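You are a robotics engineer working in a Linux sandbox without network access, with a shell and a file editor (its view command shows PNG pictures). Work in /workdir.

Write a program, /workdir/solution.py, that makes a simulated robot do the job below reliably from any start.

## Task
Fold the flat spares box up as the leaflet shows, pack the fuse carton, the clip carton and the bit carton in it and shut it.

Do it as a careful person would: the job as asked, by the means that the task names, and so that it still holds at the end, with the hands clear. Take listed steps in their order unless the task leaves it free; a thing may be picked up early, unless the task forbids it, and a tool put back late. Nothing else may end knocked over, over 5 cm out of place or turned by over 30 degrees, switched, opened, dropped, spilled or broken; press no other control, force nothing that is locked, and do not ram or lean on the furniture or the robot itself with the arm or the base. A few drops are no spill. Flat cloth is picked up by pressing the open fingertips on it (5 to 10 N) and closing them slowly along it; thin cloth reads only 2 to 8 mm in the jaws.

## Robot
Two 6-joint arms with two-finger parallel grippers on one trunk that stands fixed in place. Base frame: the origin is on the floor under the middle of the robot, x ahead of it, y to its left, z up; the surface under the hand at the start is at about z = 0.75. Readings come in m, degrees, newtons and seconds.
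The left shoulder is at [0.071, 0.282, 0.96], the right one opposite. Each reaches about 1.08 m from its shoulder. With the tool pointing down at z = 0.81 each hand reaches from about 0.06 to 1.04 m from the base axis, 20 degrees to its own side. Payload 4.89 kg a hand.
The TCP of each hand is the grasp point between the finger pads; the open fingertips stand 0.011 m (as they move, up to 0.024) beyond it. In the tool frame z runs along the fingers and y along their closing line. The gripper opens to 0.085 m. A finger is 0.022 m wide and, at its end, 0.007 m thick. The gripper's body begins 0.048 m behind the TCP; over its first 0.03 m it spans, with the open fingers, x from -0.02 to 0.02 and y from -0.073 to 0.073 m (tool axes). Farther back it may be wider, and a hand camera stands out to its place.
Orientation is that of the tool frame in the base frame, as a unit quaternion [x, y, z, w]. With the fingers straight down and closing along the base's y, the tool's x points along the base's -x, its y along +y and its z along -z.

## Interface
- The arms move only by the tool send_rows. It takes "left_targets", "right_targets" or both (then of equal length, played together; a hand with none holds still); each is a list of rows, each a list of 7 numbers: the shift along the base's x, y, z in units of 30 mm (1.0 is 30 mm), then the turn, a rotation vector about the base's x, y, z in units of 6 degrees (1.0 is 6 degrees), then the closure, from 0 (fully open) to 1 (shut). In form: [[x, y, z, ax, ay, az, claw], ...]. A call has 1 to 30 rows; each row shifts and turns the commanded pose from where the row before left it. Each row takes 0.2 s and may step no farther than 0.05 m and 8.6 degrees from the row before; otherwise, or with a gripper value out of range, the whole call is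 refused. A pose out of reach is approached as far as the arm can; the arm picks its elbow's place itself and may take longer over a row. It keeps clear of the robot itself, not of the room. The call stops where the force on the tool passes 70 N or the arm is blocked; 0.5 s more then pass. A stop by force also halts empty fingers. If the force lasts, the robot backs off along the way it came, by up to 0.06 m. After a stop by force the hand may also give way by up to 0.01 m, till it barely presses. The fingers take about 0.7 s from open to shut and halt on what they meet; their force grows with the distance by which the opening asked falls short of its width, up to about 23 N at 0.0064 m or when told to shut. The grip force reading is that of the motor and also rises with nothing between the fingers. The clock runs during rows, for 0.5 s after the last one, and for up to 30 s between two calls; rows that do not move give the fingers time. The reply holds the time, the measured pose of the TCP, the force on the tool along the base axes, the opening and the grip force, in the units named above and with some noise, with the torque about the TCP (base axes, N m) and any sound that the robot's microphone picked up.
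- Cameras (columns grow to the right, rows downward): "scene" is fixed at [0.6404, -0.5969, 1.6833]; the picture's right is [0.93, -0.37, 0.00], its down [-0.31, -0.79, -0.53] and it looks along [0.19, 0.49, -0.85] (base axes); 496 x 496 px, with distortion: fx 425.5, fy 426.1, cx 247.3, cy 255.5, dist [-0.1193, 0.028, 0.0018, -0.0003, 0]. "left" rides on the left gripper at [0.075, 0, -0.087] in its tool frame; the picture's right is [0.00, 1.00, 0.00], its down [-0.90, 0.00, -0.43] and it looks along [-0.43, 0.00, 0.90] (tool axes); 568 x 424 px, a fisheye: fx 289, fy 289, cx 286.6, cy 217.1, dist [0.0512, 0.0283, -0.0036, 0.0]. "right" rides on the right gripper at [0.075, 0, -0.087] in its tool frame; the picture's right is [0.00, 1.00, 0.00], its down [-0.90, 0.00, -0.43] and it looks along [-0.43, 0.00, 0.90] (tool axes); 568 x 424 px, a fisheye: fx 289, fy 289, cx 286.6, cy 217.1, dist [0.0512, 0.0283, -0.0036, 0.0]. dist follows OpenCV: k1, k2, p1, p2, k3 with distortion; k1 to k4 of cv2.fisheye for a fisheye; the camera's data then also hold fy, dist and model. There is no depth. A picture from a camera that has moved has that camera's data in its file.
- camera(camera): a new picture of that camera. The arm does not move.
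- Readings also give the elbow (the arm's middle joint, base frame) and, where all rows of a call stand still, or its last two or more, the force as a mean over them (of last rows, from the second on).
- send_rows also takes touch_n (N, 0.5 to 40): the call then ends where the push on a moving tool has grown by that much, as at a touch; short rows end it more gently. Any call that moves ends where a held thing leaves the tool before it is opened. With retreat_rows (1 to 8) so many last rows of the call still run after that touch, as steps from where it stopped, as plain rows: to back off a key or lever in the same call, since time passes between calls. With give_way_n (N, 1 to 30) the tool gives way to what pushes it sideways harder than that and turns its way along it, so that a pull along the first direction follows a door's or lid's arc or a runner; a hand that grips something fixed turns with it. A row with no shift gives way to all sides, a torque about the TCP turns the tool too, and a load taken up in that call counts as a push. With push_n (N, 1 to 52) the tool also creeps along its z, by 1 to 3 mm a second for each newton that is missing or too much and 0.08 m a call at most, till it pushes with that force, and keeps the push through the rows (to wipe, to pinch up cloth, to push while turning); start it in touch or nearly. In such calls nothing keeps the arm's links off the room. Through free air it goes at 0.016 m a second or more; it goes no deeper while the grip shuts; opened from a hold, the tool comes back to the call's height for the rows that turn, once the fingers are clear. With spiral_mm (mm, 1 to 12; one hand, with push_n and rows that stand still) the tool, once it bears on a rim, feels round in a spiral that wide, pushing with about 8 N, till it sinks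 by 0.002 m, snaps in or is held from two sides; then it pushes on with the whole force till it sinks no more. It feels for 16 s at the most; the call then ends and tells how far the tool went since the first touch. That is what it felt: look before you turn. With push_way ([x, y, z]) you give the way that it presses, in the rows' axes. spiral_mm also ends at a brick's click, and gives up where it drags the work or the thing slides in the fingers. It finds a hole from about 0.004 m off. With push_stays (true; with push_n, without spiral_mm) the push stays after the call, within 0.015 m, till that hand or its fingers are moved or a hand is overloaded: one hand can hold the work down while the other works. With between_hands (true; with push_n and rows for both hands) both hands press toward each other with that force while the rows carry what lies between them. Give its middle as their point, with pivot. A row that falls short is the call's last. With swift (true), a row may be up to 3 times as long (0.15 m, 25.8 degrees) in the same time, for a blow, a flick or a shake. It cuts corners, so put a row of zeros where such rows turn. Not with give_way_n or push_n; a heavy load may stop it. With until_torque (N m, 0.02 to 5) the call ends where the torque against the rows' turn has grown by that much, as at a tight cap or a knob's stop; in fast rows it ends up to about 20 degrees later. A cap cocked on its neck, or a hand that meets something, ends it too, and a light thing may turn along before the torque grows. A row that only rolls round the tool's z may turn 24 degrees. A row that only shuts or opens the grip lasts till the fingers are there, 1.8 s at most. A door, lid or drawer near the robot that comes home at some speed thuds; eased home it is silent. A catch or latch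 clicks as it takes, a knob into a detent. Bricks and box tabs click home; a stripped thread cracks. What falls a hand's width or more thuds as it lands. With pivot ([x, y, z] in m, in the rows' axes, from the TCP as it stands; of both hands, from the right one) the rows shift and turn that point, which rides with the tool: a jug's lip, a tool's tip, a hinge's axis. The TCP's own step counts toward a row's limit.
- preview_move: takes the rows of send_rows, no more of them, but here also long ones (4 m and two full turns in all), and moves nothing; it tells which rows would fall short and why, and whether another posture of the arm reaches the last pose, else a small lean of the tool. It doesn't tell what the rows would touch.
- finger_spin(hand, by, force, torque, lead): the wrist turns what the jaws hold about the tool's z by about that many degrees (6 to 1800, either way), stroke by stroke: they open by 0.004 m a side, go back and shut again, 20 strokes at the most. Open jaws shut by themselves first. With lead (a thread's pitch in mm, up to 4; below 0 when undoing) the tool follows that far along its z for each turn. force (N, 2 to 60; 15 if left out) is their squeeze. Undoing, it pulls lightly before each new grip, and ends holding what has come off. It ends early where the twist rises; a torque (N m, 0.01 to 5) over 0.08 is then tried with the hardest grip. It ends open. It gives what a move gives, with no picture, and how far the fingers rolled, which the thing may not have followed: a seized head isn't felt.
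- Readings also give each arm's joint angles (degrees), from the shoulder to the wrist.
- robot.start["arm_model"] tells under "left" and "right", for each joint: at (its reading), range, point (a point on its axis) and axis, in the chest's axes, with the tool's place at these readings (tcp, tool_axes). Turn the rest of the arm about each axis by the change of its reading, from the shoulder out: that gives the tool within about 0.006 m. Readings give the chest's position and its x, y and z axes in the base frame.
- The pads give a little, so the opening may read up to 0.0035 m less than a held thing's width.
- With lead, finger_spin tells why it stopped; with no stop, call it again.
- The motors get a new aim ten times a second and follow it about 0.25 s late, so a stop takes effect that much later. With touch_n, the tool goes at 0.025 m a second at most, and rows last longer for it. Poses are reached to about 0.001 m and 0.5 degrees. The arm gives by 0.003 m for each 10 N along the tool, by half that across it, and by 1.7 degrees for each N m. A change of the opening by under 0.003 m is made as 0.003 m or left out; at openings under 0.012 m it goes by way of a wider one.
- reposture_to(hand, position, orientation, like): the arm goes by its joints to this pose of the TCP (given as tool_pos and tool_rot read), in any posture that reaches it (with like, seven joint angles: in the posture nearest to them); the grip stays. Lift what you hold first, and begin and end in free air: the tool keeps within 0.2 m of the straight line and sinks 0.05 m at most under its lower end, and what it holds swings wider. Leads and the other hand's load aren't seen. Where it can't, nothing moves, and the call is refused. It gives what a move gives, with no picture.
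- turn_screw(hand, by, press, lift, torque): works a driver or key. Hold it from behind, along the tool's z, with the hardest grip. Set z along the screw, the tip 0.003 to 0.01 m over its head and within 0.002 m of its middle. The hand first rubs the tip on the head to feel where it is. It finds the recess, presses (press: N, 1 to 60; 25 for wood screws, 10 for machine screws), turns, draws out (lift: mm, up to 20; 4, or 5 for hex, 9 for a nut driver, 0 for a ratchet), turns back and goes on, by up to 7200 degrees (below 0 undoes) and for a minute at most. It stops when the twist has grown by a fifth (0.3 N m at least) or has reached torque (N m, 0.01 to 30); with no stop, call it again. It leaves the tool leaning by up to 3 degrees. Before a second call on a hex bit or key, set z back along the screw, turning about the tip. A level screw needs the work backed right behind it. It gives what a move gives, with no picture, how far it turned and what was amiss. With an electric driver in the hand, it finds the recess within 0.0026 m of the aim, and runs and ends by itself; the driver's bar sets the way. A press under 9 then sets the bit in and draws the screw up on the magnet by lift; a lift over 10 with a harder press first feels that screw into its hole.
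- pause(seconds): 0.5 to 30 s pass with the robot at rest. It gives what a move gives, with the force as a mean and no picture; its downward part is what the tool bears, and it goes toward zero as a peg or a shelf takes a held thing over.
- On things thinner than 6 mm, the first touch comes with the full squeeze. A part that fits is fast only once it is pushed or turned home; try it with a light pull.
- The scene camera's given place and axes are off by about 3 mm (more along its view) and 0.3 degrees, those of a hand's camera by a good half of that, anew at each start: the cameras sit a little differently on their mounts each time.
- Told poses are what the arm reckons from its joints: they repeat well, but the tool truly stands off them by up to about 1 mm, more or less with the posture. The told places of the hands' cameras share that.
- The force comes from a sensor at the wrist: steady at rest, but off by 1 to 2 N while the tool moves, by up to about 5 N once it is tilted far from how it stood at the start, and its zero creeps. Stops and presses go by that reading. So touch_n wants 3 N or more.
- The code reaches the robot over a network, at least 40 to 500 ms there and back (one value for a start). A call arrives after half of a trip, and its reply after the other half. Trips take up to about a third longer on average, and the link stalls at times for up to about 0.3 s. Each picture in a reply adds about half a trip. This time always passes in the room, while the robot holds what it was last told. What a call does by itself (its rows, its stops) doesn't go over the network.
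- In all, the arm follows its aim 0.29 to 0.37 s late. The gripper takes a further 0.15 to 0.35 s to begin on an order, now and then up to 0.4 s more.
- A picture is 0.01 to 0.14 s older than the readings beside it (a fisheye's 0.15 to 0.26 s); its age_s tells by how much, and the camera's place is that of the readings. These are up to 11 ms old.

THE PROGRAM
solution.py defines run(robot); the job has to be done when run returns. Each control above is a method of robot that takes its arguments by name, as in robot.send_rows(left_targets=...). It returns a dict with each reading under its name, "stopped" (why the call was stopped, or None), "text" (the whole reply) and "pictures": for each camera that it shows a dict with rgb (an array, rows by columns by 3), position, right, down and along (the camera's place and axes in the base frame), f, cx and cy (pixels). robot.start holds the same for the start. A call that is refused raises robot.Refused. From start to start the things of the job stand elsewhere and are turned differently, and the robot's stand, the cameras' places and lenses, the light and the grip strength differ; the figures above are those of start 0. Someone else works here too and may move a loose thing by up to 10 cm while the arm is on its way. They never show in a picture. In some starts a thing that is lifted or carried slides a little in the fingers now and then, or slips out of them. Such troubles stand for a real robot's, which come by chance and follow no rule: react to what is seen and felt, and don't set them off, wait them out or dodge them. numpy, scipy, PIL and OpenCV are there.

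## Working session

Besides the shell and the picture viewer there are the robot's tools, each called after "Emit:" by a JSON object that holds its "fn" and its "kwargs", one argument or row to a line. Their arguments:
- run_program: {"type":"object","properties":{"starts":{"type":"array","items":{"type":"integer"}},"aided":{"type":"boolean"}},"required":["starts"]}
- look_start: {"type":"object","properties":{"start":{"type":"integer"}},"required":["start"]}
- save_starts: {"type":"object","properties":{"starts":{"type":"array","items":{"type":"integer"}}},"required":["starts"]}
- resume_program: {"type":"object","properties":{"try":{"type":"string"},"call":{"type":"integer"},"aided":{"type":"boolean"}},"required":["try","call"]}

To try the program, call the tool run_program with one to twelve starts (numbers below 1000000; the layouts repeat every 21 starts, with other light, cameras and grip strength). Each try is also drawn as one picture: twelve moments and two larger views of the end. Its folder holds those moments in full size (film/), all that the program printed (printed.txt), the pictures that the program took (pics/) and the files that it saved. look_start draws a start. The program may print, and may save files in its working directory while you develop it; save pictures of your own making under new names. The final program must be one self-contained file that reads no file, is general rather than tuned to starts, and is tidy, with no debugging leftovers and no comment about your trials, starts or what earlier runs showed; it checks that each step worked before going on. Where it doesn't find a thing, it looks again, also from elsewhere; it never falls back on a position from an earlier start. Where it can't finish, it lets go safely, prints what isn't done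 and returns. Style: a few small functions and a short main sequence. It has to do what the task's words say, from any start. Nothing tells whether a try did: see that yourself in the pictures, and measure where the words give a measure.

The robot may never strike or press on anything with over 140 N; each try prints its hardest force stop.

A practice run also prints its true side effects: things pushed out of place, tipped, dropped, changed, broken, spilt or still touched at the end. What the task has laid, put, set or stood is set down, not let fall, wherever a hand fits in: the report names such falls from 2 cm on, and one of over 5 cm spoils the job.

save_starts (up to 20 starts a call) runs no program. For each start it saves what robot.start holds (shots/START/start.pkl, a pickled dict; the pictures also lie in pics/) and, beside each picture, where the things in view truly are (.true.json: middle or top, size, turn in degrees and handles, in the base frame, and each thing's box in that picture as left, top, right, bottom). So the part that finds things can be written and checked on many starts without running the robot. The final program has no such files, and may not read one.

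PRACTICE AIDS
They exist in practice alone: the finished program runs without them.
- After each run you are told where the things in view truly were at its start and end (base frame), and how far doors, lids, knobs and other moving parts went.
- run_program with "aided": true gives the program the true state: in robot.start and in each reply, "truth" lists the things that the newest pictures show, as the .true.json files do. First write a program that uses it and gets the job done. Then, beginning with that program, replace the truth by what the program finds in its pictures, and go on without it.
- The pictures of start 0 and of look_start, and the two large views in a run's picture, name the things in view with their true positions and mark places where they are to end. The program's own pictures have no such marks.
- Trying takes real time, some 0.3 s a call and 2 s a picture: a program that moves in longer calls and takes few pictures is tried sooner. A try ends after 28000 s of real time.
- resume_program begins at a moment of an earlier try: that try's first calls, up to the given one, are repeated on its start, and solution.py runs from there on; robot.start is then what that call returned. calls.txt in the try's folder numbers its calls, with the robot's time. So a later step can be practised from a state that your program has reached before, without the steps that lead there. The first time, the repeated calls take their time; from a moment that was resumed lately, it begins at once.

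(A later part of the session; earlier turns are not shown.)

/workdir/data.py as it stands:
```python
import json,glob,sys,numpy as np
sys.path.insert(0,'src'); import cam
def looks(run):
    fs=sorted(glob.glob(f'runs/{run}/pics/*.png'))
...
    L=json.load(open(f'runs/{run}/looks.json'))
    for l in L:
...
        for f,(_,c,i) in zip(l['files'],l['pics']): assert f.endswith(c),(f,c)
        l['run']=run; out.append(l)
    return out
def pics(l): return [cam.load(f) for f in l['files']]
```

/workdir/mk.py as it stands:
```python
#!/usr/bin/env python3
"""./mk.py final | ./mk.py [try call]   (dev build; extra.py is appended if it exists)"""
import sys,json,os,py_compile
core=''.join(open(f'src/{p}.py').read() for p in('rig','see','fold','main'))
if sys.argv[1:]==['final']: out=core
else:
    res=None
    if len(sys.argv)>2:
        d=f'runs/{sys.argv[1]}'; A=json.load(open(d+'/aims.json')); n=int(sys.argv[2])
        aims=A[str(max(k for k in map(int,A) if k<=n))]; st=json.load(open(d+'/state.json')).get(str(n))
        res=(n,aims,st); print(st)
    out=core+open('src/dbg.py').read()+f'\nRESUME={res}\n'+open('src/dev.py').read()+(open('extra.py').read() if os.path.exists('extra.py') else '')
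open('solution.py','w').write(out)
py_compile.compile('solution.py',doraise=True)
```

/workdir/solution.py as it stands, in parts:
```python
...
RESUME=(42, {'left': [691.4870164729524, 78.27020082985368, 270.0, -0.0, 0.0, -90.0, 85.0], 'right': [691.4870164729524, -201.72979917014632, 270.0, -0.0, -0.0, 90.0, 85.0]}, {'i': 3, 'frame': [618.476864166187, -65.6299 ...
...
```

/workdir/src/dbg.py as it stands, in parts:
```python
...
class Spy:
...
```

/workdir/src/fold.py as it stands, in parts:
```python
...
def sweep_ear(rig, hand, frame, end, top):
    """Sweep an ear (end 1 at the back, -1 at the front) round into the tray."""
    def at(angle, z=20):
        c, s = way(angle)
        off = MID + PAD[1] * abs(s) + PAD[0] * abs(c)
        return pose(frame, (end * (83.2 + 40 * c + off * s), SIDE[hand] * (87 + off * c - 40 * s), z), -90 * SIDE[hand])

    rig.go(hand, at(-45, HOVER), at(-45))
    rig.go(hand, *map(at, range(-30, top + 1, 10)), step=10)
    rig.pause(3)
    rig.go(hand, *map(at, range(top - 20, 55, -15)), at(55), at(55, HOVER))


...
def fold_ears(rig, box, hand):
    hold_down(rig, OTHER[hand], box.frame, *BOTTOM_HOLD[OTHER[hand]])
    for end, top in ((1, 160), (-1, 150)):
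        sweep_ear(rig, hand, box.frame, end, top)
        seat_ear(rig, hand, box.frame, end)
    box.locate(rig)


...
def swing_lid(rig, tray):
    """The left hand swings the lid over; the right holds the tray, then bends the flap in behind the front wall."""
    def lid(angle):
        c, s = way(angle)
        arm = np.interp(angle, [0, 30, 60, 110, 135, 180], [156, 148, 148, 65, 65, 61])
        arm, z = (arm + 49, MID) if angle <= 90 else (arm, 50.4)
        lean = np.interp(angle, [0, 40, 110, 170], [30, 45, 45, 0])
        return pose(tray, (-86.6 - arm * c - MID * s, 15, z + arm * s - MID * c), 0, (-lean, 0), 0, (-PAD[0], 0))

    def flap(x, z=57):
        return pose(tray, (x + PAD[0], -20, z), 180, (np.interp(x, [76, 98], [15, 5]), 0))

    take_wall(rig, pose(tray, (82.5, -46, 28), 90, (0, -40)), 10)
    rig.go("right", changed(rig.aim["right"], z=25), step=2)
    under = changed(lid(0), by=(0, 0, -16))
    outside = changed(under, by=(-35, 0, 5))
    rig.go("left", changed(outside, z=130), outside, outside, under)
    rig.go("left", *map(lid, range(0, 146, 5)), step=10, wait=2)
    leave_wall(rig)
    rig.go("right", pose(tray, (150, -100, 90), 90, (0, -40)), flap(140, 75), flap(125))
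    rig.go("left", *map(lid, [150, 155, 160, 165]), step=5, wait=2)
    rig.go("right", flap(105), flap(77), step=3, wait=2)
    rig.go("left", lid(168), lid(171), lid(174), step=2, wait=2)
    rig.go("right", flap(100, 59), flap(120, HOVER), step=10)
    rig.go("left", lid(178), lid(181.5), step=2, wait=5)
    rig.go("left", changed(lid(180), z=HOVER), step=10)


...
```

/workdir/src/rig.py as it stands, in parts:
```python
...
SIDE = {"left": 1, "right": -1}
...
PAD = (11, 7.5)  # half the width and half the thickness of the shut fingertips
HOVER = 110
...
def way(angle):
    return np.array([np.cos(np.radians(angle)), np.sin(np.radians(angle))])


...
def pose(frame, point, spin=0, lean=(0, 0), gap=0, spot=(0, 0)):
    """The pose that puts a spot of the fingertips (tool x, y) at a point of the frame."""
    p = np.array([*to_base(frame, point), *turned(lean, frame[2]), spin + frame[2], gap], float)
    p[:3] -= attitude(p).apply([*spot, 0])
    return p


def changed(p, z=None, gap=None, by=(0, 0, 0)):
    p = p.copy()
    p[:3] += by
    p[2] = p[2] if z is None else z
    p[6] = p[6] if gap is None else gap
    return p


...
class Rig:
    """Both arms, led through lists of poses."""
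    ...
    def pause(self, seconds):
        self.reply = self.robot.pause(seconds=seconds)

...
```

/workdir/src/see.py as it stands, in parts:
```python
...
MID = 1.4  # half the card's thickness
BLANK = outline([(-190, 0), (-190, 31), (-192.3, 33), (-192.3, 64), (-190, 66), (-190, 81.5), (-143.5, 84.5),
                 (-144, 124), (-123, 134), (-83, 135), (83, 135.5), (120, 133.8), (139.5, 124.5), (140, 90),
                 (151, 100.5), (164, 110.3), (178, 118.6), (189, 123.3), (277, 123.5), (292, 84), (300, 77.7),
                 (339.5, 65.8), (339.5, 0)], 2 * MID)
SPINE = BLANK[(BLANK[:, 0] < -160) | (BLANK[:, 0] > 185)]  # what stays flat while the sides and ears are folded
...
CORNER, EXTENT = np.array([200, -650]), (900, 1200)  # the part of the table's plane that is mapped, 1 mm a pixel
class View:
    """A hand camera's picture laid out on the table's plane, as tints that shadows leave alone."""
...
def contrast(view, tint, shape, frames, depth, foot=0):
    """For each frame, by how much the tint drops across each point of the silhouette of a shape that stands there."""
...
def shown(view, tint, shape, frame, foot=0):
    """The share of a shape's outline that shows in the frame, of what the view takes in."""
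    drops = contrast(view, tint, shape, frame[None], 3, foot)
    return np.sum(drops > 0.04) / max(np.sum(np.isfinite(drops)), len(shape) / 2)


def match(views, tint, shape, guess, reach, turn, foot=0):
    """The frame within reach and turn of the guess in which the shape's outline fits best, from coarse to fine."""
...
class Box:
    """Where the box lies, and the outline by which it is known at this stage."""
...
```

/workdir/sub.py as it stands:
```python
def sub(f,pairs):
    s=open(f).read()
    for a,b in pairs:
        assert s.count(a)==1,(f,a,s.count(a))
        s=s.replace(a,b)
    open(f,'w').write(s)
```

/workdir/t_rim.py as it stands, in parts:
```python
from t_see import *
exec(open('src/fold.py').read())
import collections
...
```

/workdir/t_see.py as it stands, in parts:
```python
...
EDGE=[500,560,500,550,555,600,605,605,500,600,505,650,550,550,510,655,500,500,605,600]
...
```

```bash
cd /workdir && python3 - <<'E'
from sub import sub
sub('src/fold.py',[('''    """Sweep an ear (end 1 at the back, -1 at the front) round into the tray."""
    def at(angle, z=20):
        c, s = way(angle)
        off = MID + PAD[1] * abs(s) + PAD[0] * abs(c)
        return pose(frame, (end * (83.2 + 40 * c + off * s), SIDE[hand] * (87 + off * c - 40 * s), z), -90 * SIDE[hand])

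    rig.go(hand, at(-45, HOVER), at(-45))
    rig.go(hand, *map(at, range(-30, top + 1, 10)), step=10)
    rig.pause(3)
    rig.go(hand, *map(at, range(top - 20, 55, -15)), at(55), at(55, HOVER))
''','''    """Sweep an ear (end 1 at the back, -1 at the front) into the tray, pushing low and upward so that it can't wedge."""
    def at(angle):
        c, s = way(angle)
        off = MID + PAD[1] * abs(s) + PAD[0] * abs(c)
        x, y, z = 83.2 + 40 * c + off * s, 87 + off * c - 40 * s, np.interp(angle, [10, 70], [11, 20])
        lean = np.interp(angle, [-45, 0, 70, 110], [0, 12, 12, 0]) * np.array([end * s, SIDE[hand] * c])
        return pose(frame, (end * x, SIDE[hand] * y, z), -90 * SIDE[hand], lean)

    rig.go(hand, changed(at(-45), z=HOVER), at(-45))
    rig.go(hand, *map(at, range(-30, top + 1, 10)), step=10)
    rig.pause(3)
    rig.go(hand, *map(at, range(top - 20, 55, -15)), at(55), changed(at(55), z=HOVER))
'''),
('''    under = changed(lid(0), by=(0, 0, -16))
    outside = changed(under, by=(-35, 0, 5))
''','''    under = changed(lid(0), by=(0, 0, -40))
    outside = changed(under, by=(-35, 0, 5))
''')])
E
cat > extra.py <<'E'

_go=Rig.go
def go(g,hand,*p,**k):
    if len(p)>15 and k.get('step')==10:
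        for q in p: _go(g,hand,q,**k)
    else: return _go(g,hand,*p,**k)
Rig.go=go
def run(robot):
    rig,box=Rig(Spy(robot)),Box(); RIG.append(rig)
    s=RESUME[2]; box.frame=np.array(s['frame']); LAST[0]=box.frame; box.edge=s['edge']; box.shape=SPINE
    fold_ears(rig,box,'right')
E
./mk.py 050_start27 42
```

```text
{'i': 3, 'frame': [618.476864166187, -65.62998294077609, 3.343], 'edge': 603, 'shape': 'SPINE'}
```

Emit:
{"fn": "resume_program", "kwargs": {
  "try": "050_start27",
  "call": 42,
  "aided": true
}}

```text
start 27: the program ran to its end; ended at 195 s after 56 calls; force stops 0; side effects: none; picture: runs/052_start27/film.png
truly, at the start (base frame, m): flat spares box middle [0.76, -0.192, 0.751], turned 27.0 degrees; fuse carton middle [0.78, 0.204, 0.769], turned -4.0 degrees; flat spares box inside top [0.759, -0.191, 0.753], turned 27.0 degrees; clip carton middle [0.78, 0.286, 0.769], turned 0.0 degrees; bit carton middle [0.779, 0.368, 0.768], turned 4.0 degrees; flat spares box left side middle [0.661, -0.243, 0.751], turned to 0.0 degrees (shut 90.0, open 0.0); flat spares box left front ear middle [0.713, -0.343, 0.751], turned to -0.0 degrees (shut 90.0, open 0.0); flat spares box front wall middle [0.811, -0.291, 0.751], turned to -0.0 degrees (shut 90.0, open 0.0); flat spares box left back ear middle [0.611, -0.144, 0.751], turned to 0.0 degrees (shut 90.0, open 0.0); flat spares box wall top middle [0.824, -0.316, 0.751], turned to -0.0 degrees (shut 90.0, open 0.0); flat spares box back wall middle [0.709, -0.093, 0.751], turned to -0.0 degrees (shut 90.0, open 0.0); flat spares box inner wall middle [0.836, -0.34, 0.751], turned to 0.0 degrees (shut 90.0, open 0.0); flat spares box right side middle [0.859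, -0.141, 0.751], turned to 0.0 degrees (shut 90.0, open 0.0); flat spares box right front ear middle [0.91, -0.241, 0.751], turned to -0.0 degrees (shut 90.0, open 0.0); spares board middle [0.78, 0.286, 0.754], turned 0.0 degrees; flat spares box left lid wing middle [0.57, -0.042, 0.751], turned to 0.0 degrees (shut 90.0, open 0.0)
truly, at the end (base frame, m): flat spares box middle [0.621, -0.068, 0.751], turned -86.0 degrees; fuse carton middle [0.78, 0.204, 0.769], turned -4.0 degrees; flat spares box inside top [0.623, -0.068, 0.753], turned -86.0 degrees; clip carton middle [0.78, 0.286, 0.769], turned 0.0 degrees; bit carton middle [0.779, 0.368, 0.768], turned 4.0 degrees; flat spares box left back ear middle [0.724, 0.035, 0.776], turned to -18.3 degrees (shut 90.0, open 0.0); flat spares box right side middle [0.627, -0.154, 0.776], turned to 90.6 degrees (shut 90.0, open 0.0); flat spares box right back ear middle [0.708, -0.121, 0.776], turned to 89.7 degrees (shut 90.0, open 0.0); flat spares box left side middle [0.616, 0.02, 0.776], turned to 87.1 degrees (shut 90.0, open 0.0); flat spares box right front ear middle [0.537, -0.131, 0.776], turned to 81.3 degrees (shut 90.0, open 0.0); flat spares box back wall middle [0.732, -0.061, 0.752], turned to -0.0 degrees (shut 90.0, open 0.0); flat spares box left lid wing middle [0.835, 0.047, 0.752], turned to 0.1 degrees (shut 90.0, open 0.0); flat spares box left front ear middle [0.504, 0.022, 0.776], turned to -18.3 degrees (shut 90.0, open 0.0); flat spares box right lid wing middle [0.848, -0.155, 0.752], turned to 0.1 degrees (shut 90.0, open 0.0); flat spares box lid middle [0.838, -0.054, 0.752], turned to -0.0 degrees (shut 90.0, open 0.0); spares board middle [0.78, 0.286, 0.754], turned 0.0 degrees
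truly, parts that move: flat spares box left side turns from 90 (shut) to 0 (open) degrees: 0 at the start, 0 to 87.2 on the way, 87.1 at the end; flat spares box left front ear turns from 90 (shut) to 0 (open) degrees: -0 at the start, -18.3 to -0 on the way, -18.3 at the end; flat spares box front wall turns from 90 (shut) to 0 (open) degrees: -0 at the start, -1.3 to -0 on the way, -1.3 at the end; flat spares box left back ear turns from 90 (shut) to 0 (open) degrees: 0 at the start, -18.3 to 0 on the way, -18.3 at the end; flat spares box wall top turns from 90 (shut) to 0 (open) degrees: -0 at the start, -0.1 to -0 on the way, -0.1 at the end; flat spares box back wall turns from 90 (shut) to 0 (open) degrees: -0 at the start, -0 to -0 on the way, -0 at the end; flat spares box inner wall turns from 90 (shut) to 0 (open) degrees: 0 at the start, 0 to 0.1 on the way, 0.1 at the end; flat spares box right side turns from 90 (shut) to 0 (open) degrees: 0 at the start, 0 to 92.3 on the way, 90.6 at the end
```

```bash
cd /workdir && cut -c1-220 runs/052_start27/long.txt | sed 's/ l\[[^]]*\]g0//'
```

```text
 43         f[ 0.3  0.6 -0.5] r[  64.9 -140.4  270. ]g85 f[-0.3 -0.2  0.3] box(1,-2,0,h-0,t0) L=87 R=92 lf=-18 rf=-38 lb=-18 rb=-38
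 44         f[-4.9  2.6 18.9] r[  64.4 -140.4  270.4]g85 f[-0.3 -0.2  0.4] box(2,-3,0,h-0,t0) L=87 R=92 lf=-18 rf=-38 lb=-18 rb=-38
 45         f[-3.5  2.4 18.8] r[ 101.4 -125.4   24.7]g0 f[0.  0.3 0.5] box(2,-3,0,h-0,t0) L=87 R=92 lf=-18 rf=-38 lb=-18 rb=-38
 46         f[-3.7  2.3 19. ] r[ 111.  -119.6   11.1]g0 f[-0.4 -0.3 -0.1] box(2,-3,0,h-0,t0) L=87 R=92 lf=-18 rf=-38 lb=-18 rb=-30
 47         f[-3.2  2.2 18.8] r[ 116.1 -114.4   11.4]g0 f[-0.4 -0.4  0.6] box(2,-3,0,h-0,t0) L=87 R=92 lf=-18 rf=-38 lb=-18 rb=-19
 48         f[-2.6  1.7 18.5] r[ 120.6 -107.7   10.6]g0 f[-0.1 -0.7  0.9] box(3,-3,0,h-0,t0) L=87 R=92 lf=-18 rf=-38 lb=-18 rb=-9
 49         f[-2.1  1.6 18.3] r[123.8 -99.2  10.8]g0 f[-0.  -0.8  0.4] box(3,-3,0,h-0,t0) L=87 R=92 lf=-18 rf=-38 lb=-18 rb=4
 50         f[-2.2  1.4 18.1] r[124.7 -93.4  10.3]g0 f[-0.6 -1.4  0.5] box(3,-3,0,h-0,t0) L=87 R=92 lf=-18 rf=-38 lb=-18 rb=14
 51         f[-2.   1.4 18.2] r[125.7 -86.4  11.6]g0 f[-0.1 -1.1  0.5] box(3,-3,0,h-0,t0) L=87 R=92 lf=-18 rf=-38 lb=-18 rb=24
 52         f[-1.8  1.6 18.2] r[126.1 -80.1  13.7]g0 f[-0.1 -1.2  0.8] box(3,-3,0,h1,t0) L=87 R=92 lf=-18 rf=-38 lb=-18 rb=32
 53         f[-1.7  1.3 18. ] r[124.1 -73.5  15.2]g0 f[ 0.6 -1.   0. ] box(3,-3,0,h1,t0) L=87 R=92 lf=-18 rf=-38 lb=-18 rb=42
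 54         f[-1.8  1.4 18.2] r[120.3 -66.3  17. ]g0 f[ 0.8 -1.6 -0.2] box(3,-3,0,h1,t0) L=87 R=92 lf=-18 rf=-38 lb=-18 rb=53
 55         f[-1.5  1.2 18.2] r[115.6 -59.1  18.9]g0 f[ 0.8 -1.  -0.1] box(3,-3,0,h1,t0) L=87 R=92 lf=-18 rf=-38 lb=-18 rb=64
 56         f[-1.1  1.9 17.7] r[109.4 -54.6  20.4]g0 f[ 0.9 -1.1  0.3] box(3,-3,0,h1,t0) L=87 R=92 lf=-18 rf=-38 lb=-18 rb=75
 57         f[-1.4  1.1 18.3] r[101.6 -50.6  19.9]g0 f[ 1.7 -0.6 -0.1] box(3,-3,0,h1,t0) L=87 R=92 lf=-18 rf=-38 lb=-18 rb=87
 58         f[-1.3  1.2 17.8] r[ 93.4 -47.4  19.9]g0 f[1.5 0.1 0.8] box(3,-3,0,h1,t0) L=87 R=92 lf=-18 lb=-18 rb=100
 59         f[-1.6  1.3 18.1] r[ 87.6 -46.3  19.8]g0 f[ 1.2 -0.5  0.1] box(3,-3,0,h1,t0) L=87 R=92 lf=-18 lb=-18 rb=109
 60         f[-1.5  1.4 18. ] r[ 82.2 -45.9  19.6]g0 f[1.  0.1 0.2] box(3,-3,0,h1,t0) L=87 R=91 lf=-18 lb=-18 rb=118
 61         f[-1.2  1.5 18.1] r[ 75.7 -45.4  20.2]g0 f[ 1.  -0.1  0.6] box(3,-3,0,h1,t0) L=87 R=91 lf=-18 lb=-18 rb=125
 62         f[-1.1  1.  18. ] r[ 69.2 -47.6  19.7]g0 f[0.9 0.3 0.8] box(3,-3,0,h1,t0) L=87 R=89 lf=-18 lb=-18 rb=132
 63         f[-1.2  1.3 18.3] r[ 62.6 -50.3  20.2]g0 f[1.3 0.4 0.3] box(3,-4,0,h1,t0) L=87 R=88 lf=-18 rf=-38 lb=-18 rb=139
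 64         f[-1.1  1.1 17.7] r[ 56.3 -54.5  19.7]g0 f[0.6 0.9 0.4] box(3,-4,0,h1,t0) L=87 R=87 lf=-18 rf=-38 lb=-18 rb=147
 65         f[-1.   0.9 18.2] r[ 51.1 -59.8  19.5]g0 f[0.4 0.8 0.9] box(3,-4,0,h1,t0) L=87 R=86 lf=-18 rf=-38 lb=-18 rb=156
 66         f[-1.1  1.  17.8] r[ 51.  -59.9  19.4]g0 f[0.7 0.5 0.9] box(3,-4,0,h1,t0) L=87 R=86 lf=-18 rf=-38 lb=-18 rb=156
 67         f[-0.8  1.2 17.5] r[117.9 -62.5 109.6]g0 f[ 0.2 -0.4  0.1] box(3,-4,0,h1,t0) L=87 R=86 lf=-18 lb=-18 rb=90
 68         f[-0.9  1.1 17.7] r[ 83.1 -57.8  60.4]g0 f[ 0.2 -0.1  0.7] box(3,-4,0,h1,t0) L=87 R=86 lf=-18 lb=-18 rb=90
 69         f[-0.4  0.6 17.7] r[ 83.6 -57.3  47.4]g0 f[-0.5  1.9  4.2] box(3,-4,0,h1,t0) L=87 R=90 lf=-18 lb=-18 rb=90
 70         f[-0.5  0.9 17.4] r[ 83.  -58.  109.4]g0 f[-0.1 -0.3 -0.3] box(3,-4,0,h1,t0) L=87 R=90 lf=-18 rf=-38 lb=-18 rb=90
 71         f[-0.3  0.4 18.6] r[-101.  -125.8   12. ]g0 f[-0.2  0.1  0.8] box(3,-4,0,h1,t0) L=87 R=90 lf=-18 rf=-36 lb=-18 rb=90
 72         f[ 0.6  0.6 18. ] r[-109.9 -119.5   11.1]g0 f[ 0.7 -0.3  0.3] box(3,-4,0,h1,t0) L=87 R=90 lf=-18 rf=-24 lb=-18 rb=90
 73         f[ 0.6 -0.3 17.9] r[-115.  -114.1   11.3]g0 f[ 0.4 -0.6  0.1] box(3,-4,0,h1,t0) L=87 R=90 lf=-18 rf=-15 lb=-18 rb=90
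 74         f[ 0.4 -0.6 17.9] r[-119.9 -107.3   11.9]g0 f[ 0.5 -0.6  0.6] box(3,-3,0,h1,t0) L=87 R=90 lf=-18 rf=-6 lb=-18 rb=90
 75         f[ 0.5 -0.5 17.9] r[-122.6  -99.6   11.1]g0 f[-0.1 -1.1  0.4] box(3,-3,0,h-0,t0) L=87 R=90 lf=-18 rf=4 lb=-18 rb=90
 76         f[ 0.7 -0.2 17.4] r[-124.9  -93.5   11.4]g0 f[ 0.  -1.   0.5] box(3,-3,0,h-0,t0) L=87 R=90 lf=-18 rf=12 lb=-18 rb=90
 77         f[ 0.3 -0.3 17.8] r[-125.2  -86.8   12.6]g0 f[ 0.1 -0.8  0.6] box(3,-3,0,h-0,t0) L=87 R=90 lf=-18 rf=21 lb=-18 rb=90
 78         f[ 0.3 -0.2 17.8] r[-125.2  -79.8   14.2]g0 f[-0.3 -0.4  0.8] box(3,-3,0,h-0,t0) L=87 R=90 lf=-18 rf=29 lb=-18 rb=90
 79         f[ 0.2  0.2 18.2] r[-122.7  -72.3   15.8]g0 f[-0.6 -1.   0.8] box(3,-3,0,h-0,t0) L=87 R=90 lf=-18 rf=38 lb=-18 rb=90
 80         f[ 0.   0.3 17.7] r[-119.5  -65.4   17.6]g0 f[-0.7 -1.4  0.1] box(3,-3,0,h-0,t0) L=87 R=90 lf=-18 rf=47 lb=-18 rb=90
 81         f[ 0.4  1.7 18. ] r[-115.2  -59.1   18.6]g0 f[-0.8 -0.9  0.2] box(3,-3,0,h-0,t0) L=87 R=90 lf=-18 rf=57 lb=-18 rb=90
 82         f[ 0.5  1.6 17.8] r[-107.9  -53.1   20.1]g0 f[-0.7 -0.7  0.1] box(3,-3,0,h-0,t0) L=87 R=90 lf=-18 rf=69 lb=-18 rb=90
 83         f[ 0.4  1.7 17.9] r[-100.9  -49.9   20.4]g0 f[-1.5 -0.7  0.1] box(3,-3,0,h-0,t0) L=87 R=91 lf=-18 rf=79 lb=-18 rb=90
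 84         f[ 0.4  1.4 17.5] r[-91.7 -46.8  20.6]g0 f[-1.2 -0.1  0. ] box(3,-3,0,h-0,t0) L=87 R=91 lf=-18 rf=90 lb=-18 rb=90
 85         f[ 0.3  1.8 18. ] r[-86.5 -46.3  19.8]g0 f[-1.6 -0.  -0.2] box(3,-3,0,h-0,t0) L=87 R=91 lf=-18 rf=100 lb=-18 rb=90
 86         f[ 0.4  1.3 17.7] r[-80.7 -45.5  20. ]g0 f[-1.1  0.8  0.6] box(3,-3,0,h-0,t0) L=87 R=91 lf=-18 rf=109 lb=-18 rb=90
 87         f[ 0.5  1.3 18.2] r[-75.1 -46.   20.1]g0 f[-1.1 -0.  -0.2] box(3,-3,0,h-0,t0) L=87 R=91 lf=-18 rf=117 lb=-18 rb=90
 88         f[ 0.8  1.2 18.1] r[-68.3 -47.3  20.5]g0 f[-1.2  0.5  0.5] box(3,-3,0,h-0,t0) L=87 R=90 lf=-18 rf=125 lb=-18 rb=90
 89         f[ 0.9  1.2 17.9] r[-62.2 -49.9  20.3]g0 f[-0.9  0.8  0.5] box(3,-3,0,h-0,t0) L=87 R=89 lf=-18 rf=133 lb=-18 rb=90
 90         f[ 0.7  1.1 18.1] r[-55.3 -54.5  20.8]g0 f[-0.6  0.7  0.3] box(3,-3,0,h1,t0) L=87 R=88 lf=-18 rf=143 lb=-18 rb=90
 91         f[ 0.8  0.8 17.6] r[-55.5 -54.5  20.8]g0 f[-0.5  0.6  0.4] box(3,-3,0,h1,t0) L=87 R=88 lf=-18 rf=142 lb=-18 rb=90
 92         f[ 0.9  1.2 17.7] r[-117.5  -62.5  110.4]g0 f[-0.4  0.5  0.4] box(3,-3,0,h1,t0) L=87 R=87 lf=-18 rf=82 lb=-18 rb=90
 93         f[ 0.4  0.3 17.9] r[-82.2 -57.6  59.6]g0 f[0.1 0.2 0.8] box(3,-3,0,h1,t0) L=87 R=87 lf=-18 rf=82 lb=-18 rb=90
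 94         f[ 0.9  0.6 17.7] r[-82.1 -57.4  47.1]g0 f[-0.1  2.   4.4] box(3,-4,0,h1,t0) L=87 R=91 lf=-18 rf=82 lb=-18 rb=90
 95         f[ 0.5  0.8 17.6] r[-82.5 -58.2 109.5]g0 f[ 0.3  0.2 -0.3] box(3,-4,0,h1,t0) L=87 R=91 lf=-18 rf=81 lb=-18 rb=90
 96         l[ 82.1 140.1 257. ]g85 f[-0.1 -0.2 -0.4] r[  65.6 -139.7  256.7]g85 f[-0.2  0.2  0.1] box(2,-3,0,h1,t0) L=87 R=91 lf=-18 rf=81 lb=-18 rb=90
 98 seen    box(2,-3,0,h0,t0) L=87 R=91 lf=-18 rf=81 lb=-18 rb=90
   # err [ 1.9 -2.8  0.5] [array([ 5.5, -6.8,  0.5]), array([-1.7,  1.3,  0.5])] [0.58, 0.68]
```

```bash
cd /workdir && rm extra.py && cat t_see.py && grep -h "# rim" runs/050_start*/long.txt | awk '{print $3}' | sort -n | tr '\n' ' '; echo; grep -h "# shown 15" runs/050_start*/long.txt | awk '{print $4}' | sort -n | tr '\n' ' '
```

```text
from data import *
import time
exec(open('src/rig.py').read()+open('src/see.py').read())
np.set_printoptions(precision=1,suppress=True,linewidth=200)
def tframe(l):
    T=l['truth']; b=T['box']; f=np.array([b['centre'][0]*1000,b['centre'][1]*1000,wrap(b['yaw']+90)])
    P=[((0,0),b['centre'])]+[(p,T[n]['pivot']) for n,p in (('left side',(0,86.5)),('right side',(0,-86.5)),('front wall',(-86.6,0)),('back wall',(86.6,0))) if n in l['fresh']]
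    if len(P)>2:
        A=np.array([p for p,_ in P],float); B=np.array([q[:2] for _,q in P])*1000
        a=(A-A.mean(0))@[1,1j]; bb=(B-B.mean(0))@[1,1j]; h=np.degrees(np.angle((bb*a.conj()).sum()))
        h=f[2]+np.clip(wrap(h-f[2]),-.5,.5); f=np.array([*(B.mean(0)-turned(A.mean(0),h)),h])
    return f
def tcarton(l,n):
    t=l['truth'][n+' carton']; return np.array([t['centre'][0]*1000,t['centre'][1]*1000,t['yaw']])
def err(f,t,m=360): return np.array([*to_frame(t,f[:2]),(f[2]-t[2]+m/2)%m-m/2])
EDGE=[500,560,500,550,555,600,605,605,500,600,505,650,550,550,510,655,500,500,605,600]
RUNS=[d[5:] for d in sorted(glob.glob('runs/03[389]_*'))]
if __name__=='__main__':
  for r in ['033_start3','033_start5','033_start14']+RUNS[8:]:
    L=looks(r); o=r[4:]+':'; e0=EDGE[int(r.split('t')[-1])%21]
    for l in L:
        t=tframe(l); V=[View(p) for p in pics(l)]; tag=l['tag']
        if tag=='survey':
            o+=f' edge{table_edge(V)-e0:+d}'
            for n in CARTONS:
                c=spot_carton(V,n,e0); o+=f" {n}{None if c is None else err(c,tcarton(l,n),180).round().astype(int)}"
        elif tag in CARTONS:
            q,c=fit_carton(V[0],tag,tcarton(l,tag)+[6,-5,7],15,20); o+=f' |{tag}{err(c,tcarton(l,tag),180)}{q:.2f}'
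        elif tag in('side','ears','tray','turned','wings','pulled','shut') and r[:3]!='033':
            b=Box(); b.shape=SPINE if tag in('side','ears') else SHUT if tag=='shut' else TRAY
            if b.shape is not SPINE: t=t+[0,0,180]
            b.frame=t+[30,-20,8]; b.fit(V,110,35); o+=f' |{tag[:2]}{err(np.mean(list(b.fits.values()),0),t)}'+'%.1f,%.1f'%tuple(b.shows(h,b.shape) for h in HANDS)
    print(o.replace('  ',' ').replace('0.','.'))
-0.04 -0.03 -0.03 -0.02 -0.02 -0.01 -0.01 -0.01 -0.01 -0.01 -0.01 -0.01 -0.01 -0.00 -0.00 -0.00 -0.00 -0.00 -0.00 -0.00 0.00 0.00 0.00 0.00 0.00 0.00 0.00 0.00 0.00 0.01 0.01 0.01 0.02 0.02 0.02 0.02 0.02 0.02 0.02 0.02 0.03 0.03 0.04 0.04 0.04 0.04 0.04 0.05 0.06 0.07 
0.93 0.93 1.00 1.00 1.00 1.00 1.00 1.00 1.00 1.00 1.00 1.00 1.00 1.00 1.00 1.00 1.00 1.00 1.00 1.00 1.00 1.00 1.00 1.00 1.00 1.00 
```

```bash
cd /workdir && cat data.py && cat > t_cage.py <<'E'
from t_see import *
rng=np.random.default_rng(0)
for d in sorted(glob.glob('runs/050_*')):
    r=d[5:]
    for l in looks(r):
        if l['tag']!='cage': continue
        P=pics(l)[-2:]; V=[View(p) for p in P]; f=np.array(l['frame'])
        def sc(f): return [shown(v,'card',BLANK,match([v],'card',BLANK,f,5,.5)) for v in V]
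        fin=[int(np.isfinite(contrast(v,'card',BLANK,f[None],3)).sum()) for v in V]
        o=[]
        for dist in (12,20,40,90):
            o.append(max(np.mean(sc(f+[*(dist*way(a)),0])) for a in range(0,360,45)))
        print(r,len(BLANK),fin,'true',np.round(sc(f),2).tolist(),'shifted max',np.round(o,2).tolist())
E
python3 t_cage.py
```

```text
import json,glob,sys,numpy as np
sys.path.insert(0,'src'); import cam
def looks(run):
    fs=sorted(glob.glob(f'runs/{run}/pics/*.png'))
    out=[]; n0=len(fs)-1-max(i for l in json.load(open(f"runs/{run}/looks.json")) for _,c,i in l["pics"]) if fs[0].split("/")[-1][:3]!="000" or "resumed" in run else 3
    L=json.load(open(f'runs/{run}/looks.json'))
    for l in L:
        l['files']=[fs[n0+i][:-4] for _,c,i in l['pics']]
        for f,(_,c,i) in zip(l['files'],l['pics']): assert f.endswith(c),(f,c)
        l['run']=run; out.append(l)
    return out
def pics(l): return [cam.load(f) for f in l['files']]
050_start10 162 [30, 21] true [0.32, 0.25] shifted max [0.28, 0.14, 0.12, 0.07]
050_start17 162 [27, 21] true [0.25, 0.23] shifted max [0.27, 0.2, 0.07, 0.09]
050_start23 162 [30, 21] true [0.23, 0.26] shifted max [0.23, 0.14, 0.12, 0.1]
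050_start26 162 [28, 20] true [0.26, 0.25] shifted max [0.2, 0.14, 0.12, 0.07]
050_start27 162 [28, 21] true [0.21, 0.23] shifted max [0.22, 0.12, 0.06, 0.07]
050_start29 162 [28, 21] true [0.28, 0.25] shifted max [0.25, 0.15, 0.12, 0.09]
050_start30 162 [21, 30] true [0.22, 0.31] shifted max [0.22, 0.17, 0.08, 0.07]
050_start32 162 [28, 21] true [0.19, 0.26] shifted max [0.22, 0.11, 0.09, 0.1]
050_start33 162 [30, 21] true [0.25, 0.26] shifted max [0.22, 0.14, 0.15, 0.13]
050_start40 162 [33, 25] true [0.3, 0.31] shifted max [0.3, 0.16, 0.16, 0.06]
050_start40 162 [20, 30] true [0.22, 0.28] shifted max [0.25, 0.15, 0.09, 0.08]
```

```bash
cd /workdir && ls start0 start0/pics v | head -80
```

```text
start0:
pics

start0/pics:
000_left.json
000_left.png
000_right.json
000_right.png
000_scene.json
000_scene.png

v:
a.png
b.png
lay.png
m.png
m0.png
m1.png
m2.png
mont.png
shut.png
templ.npy
```

View /workdir/start0/pics/000_scene.png

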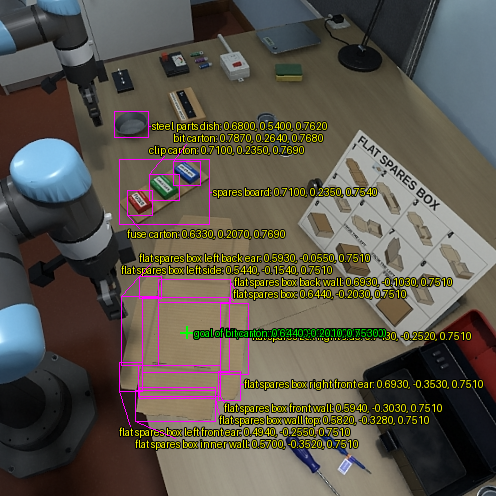

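View /workdir/runs/050_start33/film.png

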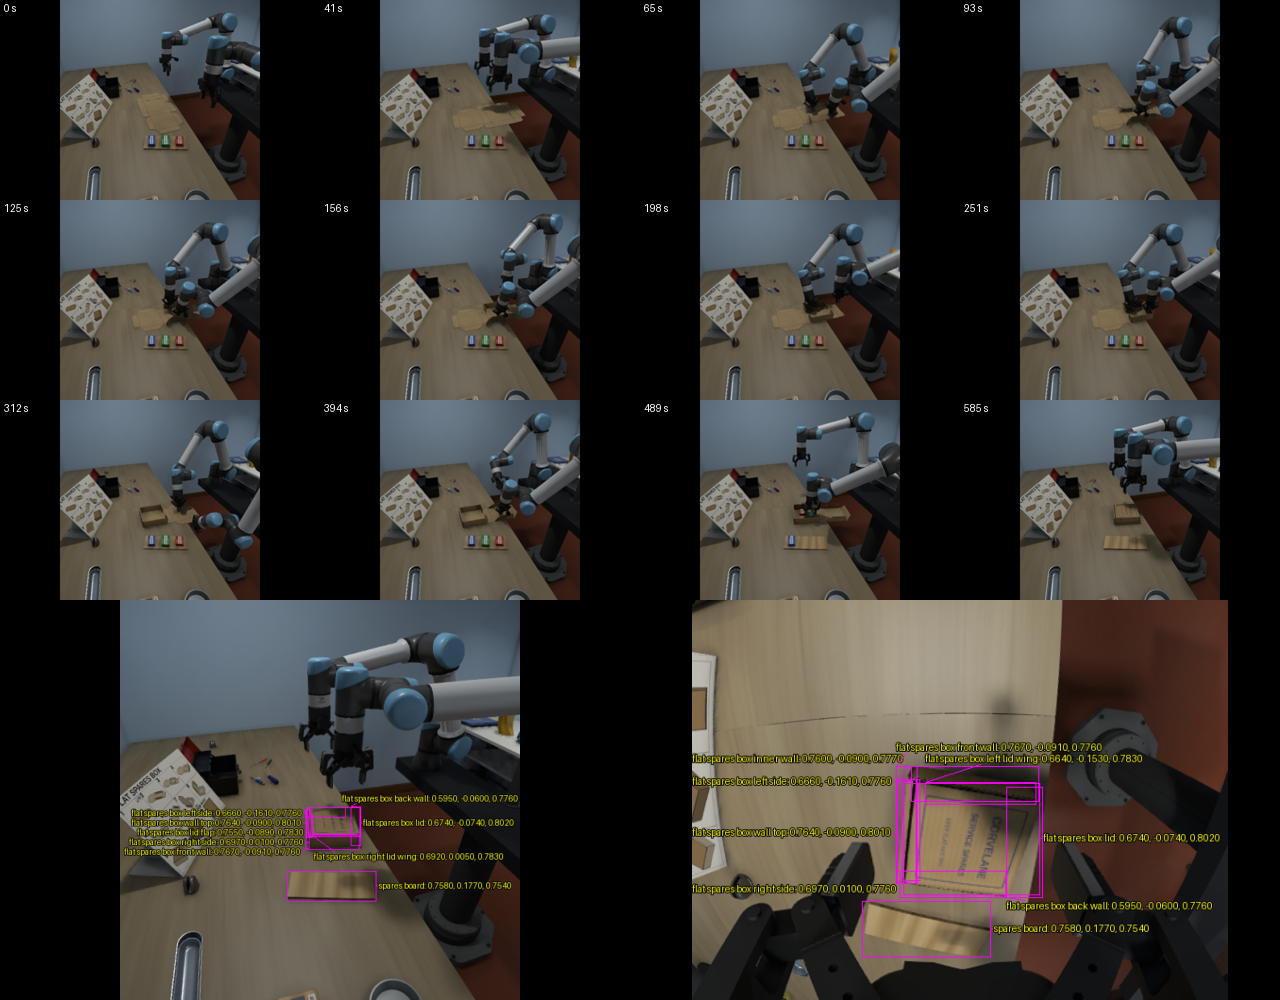

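```bash
cd /workdir && for r in 043_start13 050_start29; do echo == $r; cat runs/$r/printed.txt | head -5; sed -n '/STEP 11/,/STEP 14/p' runs/$r/long.txt | grep "~\|!\|STEP" | cut -c1-200; done
```

```text
== 043_start13
feel: true-seen 1.9 true-felt 1.2
Trying to pack the bit carton: the bit carton is not in the fingers.
seen err mean [0.9 1.  0.3] max [3.6 1.8 0.6]
231 shut    box(0,-1,0,h180,t0) L=90 R=90 lf=90 rf=90 lb=89 rb=89 T=82 lid=92 lw=98 rw=96 fl=87
   # STEP 11 pack the fuse carton call 149
   ~159 fuse carton [0.838, 0.339, 0.77]94 -> [0.838, 0.34, 0.829]94
   ~160 fuse carton [0.838, 0.34, 0.829]94 -> [0.692, -0.115, 0.794]81
   ~161 fuse carton [0.692, -0.115, 0.794]81 -> [0.692, -0.114, 0.763]81
   !161 stopped in row 12 (left hand): the force on the tool changed by as much as was asked; the commanded pose now lies on the row's line, as far along as the tool got
   # STEP 12 pack the clip carton call 165
   ~175 clip carton [0.757, 0.329, 0.769]98 -> [0.757, 0.329, 0.827]98
   ~176 clip carton [0.757, 0.329, 0.827]98 -> [0.638, -0.067, 0.791]81
   ~177 clip carton [0.638, -0.067, 0.791]81 -> [0.638, -0.067, 0.764]81
   !177 stopped in row 12 (left hand): the force on the tool changed by as much as was asked; the commanded pose now lies on the row's line, as far along as the tool got
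   # STEP 13 pack the bit carton call 181
   !191 stopped in row 3 (left hand): the held thing left the tool; the commanded pose is now the measured one
   ~206 bit carton [0.684, 0.316, 0.768]108 -> [0.684, 0.316, 0.826]108
   ~207 bit carton [0.684, 0.316, 0.826]108 -> [0.703, -0.041, 0.792]81
   ~208 bit carton [0.703, -0.041, 0.792]81 -> [0.704, -0.041, 0.763]81
   !208 stopped in row 12 (left hand): the force on the tool changed by as much as was asked; the commanded pose now lies on the row's line, as far along as the tool got
   # STEP 14 shut the lid call 212
== 050_start29
feel: true-seen 3.6 true-felt 2.1
Trying to pack the fuse carton: the fuse carton is not in the fingers.
Trying to pack the clip carton: the clip carton is not in the fingers.
seen err mean [0.6 0.5 0.3] max [1.7 1.1 0.7]
269 shut    box(0,1,0,h180,t0) L=90 R=90 lf=90 rf=90 lb=90 rb=90 T=82 lid=94 lw=97 rw=97 fl=86
   # STEP 11 pack the fuse carton call 167
   !178 stopped in row 1 (left hand): the held thing left the tool; the commanded pose is now the measured one
   ~193 fuse carton [0.582, 0.278, 0.769]-111 -> [0.582, 0.278, 0.827]-111
   ~194 fuse carton [0.582, 0.278, 0.827]-111 -> [0.694, -0.116, 0.827]-100
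   ~195 fuse carton [0.694, -0.116, 0.827]-100 -> [0.695, -0.116, 0.803]-100
   ~196 fuse carton [0.695, -0.116, 0.803]-100 -> [0.695, -0.116, 0.763]-100
   !196 stopped in row 12 (left hand): the force on the tool changed by as much as was asked; the commanded pose now lies on the row's line, as far along as the tool got
   # STEP 12 pack the clip carton call 200
   ~210 clip carton [0.661, 0.255, 0.77]-106 -> [0.661, 0.255, 0.828]-106
   ~211 clip carton [0.661, 0.255, 0.828]-106 -> [0.661, 0.058, 0.76]-100
   !211 stopped in row 9 (left hand): the held thing left the tool; the commanded pose is now the measured one
   ~226 clip carton [0.662, 0.058, 0.761]-100 -> [0.662, 0.058, 0.819]-100
   ~227 clip carton [0.662, 0.058, 0.819]-100 -> [0.636, -0.081, 0.819]-100
   ~228 clip carton [0.636, -0.081, 0.819]-100 -> [0.637, -0.081, 0.793]-99
   ~229 clip carton [0.637, -0.081, 0.793]-99 -> [0.637, -0.081, 0.764]-100
   !229 stopped in row 10 (left hand): the force on the tool changed by as much as was asked; the commanded pose now lies on the row's line, as far along as the tool got
   # STEP 13 pack the bit carton call 233
   ~243 bit carton [0.741, 0.232, 0.769]-103 -> [0.741, 0.232, 0.827]-103
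   ~244 bit carton [0.741, 0.232, 0.827]-103 -> [0.706, -0.043, 0.826]-100
   ~245 bit carton [0.706, -0.043, 0.826]-100 -> [0.706, -0.043, 0.802]-100
   ~246 bit carton [0.706, -0.043, 0.802]-100 -> [0.706, -0.043, 0.763]-100
   !246 stopped in row 12 (left hand): the force on the tool changed by as much as was asked; the commanded pose now lies on the row's line, as far along as the tool got
   # STEP 14 shut the lid call 250
```

```bash
cd /workdir && cat runs/*/long.txt 2>/dev/null | grep "^   !" | sed 's/^   ![0-9]* //; s/[0-9.]\+/N/g' | cut -c1-170 | sort | uniq -c | sort -rn | head -20; cat > t_edge.py <<'E'
from t_see import *
for d in sorted(glob.glob('runs/050_*'))+sorted(glob.glob('runs/043_*')):
    r=d[5:]
    l=[l for l in looks(r) if l['tag']=='survey'][0]; V=[View(p) for p in pics(l)]
    votes = sum(np.sum((v.red[:-8] > 0.17) & (np.abs(v.red[8:]) < 0.08) & (v.warm[8:] < 0.08), axis=1) for v in V)
    c=np.convolve(votes, np.ones(9)/9, "same"); i=np.argmax(c); c2=c.copy(); c2[max(i-20,0):i+20]=0
    print(r[9:],CORNER[0]+4+i-(EDGE+[0])[int(r[9:])%21],int(c[i]),int(c2.max()),end=' | ')
E
python3 t_edge.py; awk 'length>120{print FILENAME": "FNR": "length}' src/rig.py src/see.py src/fold.py src/main.py
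```

```text
     99 stopped in row N (left hand): the force on the tool changed by as much as was asked; the commanded pose now lies on the row's line, as far along as the tool got
     35 heard: click, click
     25 stopped in row N (left hand): the held thing left the tool; the commanded pose is now the measured one
      5 stopped in row N (right hand): the force on the tool changed by as much as was asked; the commanded pose now lies on the row's line, as far along as the tool got
      4 left hand out of reach, approached as far as the arm can: row N (row N: joint N at its end (N is at the shoulder); short by N m and N degrees)
      2 stopped in row N (right hand): the force on the tool passed its limit at N N (the readings are from after the stop); the commanded pose is now the measured one
      1 right hand out of reach, approached as far as the arm can: row N (row N: the arm would meet the other arm; short by N m and N degrees)
10 1 609 36 | 17 3 584 39 | 23 4 443 38 | 26 4 1034 37 | 27 -2 527 37 | 29 5 637 37 | 30 3 778 36 | 32 3 737 52 | 33 2 984 35 | 40 5 619 36 | 10 1 609 37 | 13 4 786 89 | 16 4 451 36 | 17 2 586 39 | 21 6 540 42 | 24 3 801 34 | 26 4 1035 37 | 27 -2 525 38 | 30 3 777 36 | 35 -7 625 51 | 36 -3 562 46 | 4 3 736 41 | src/fold.py: 129: 121
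```

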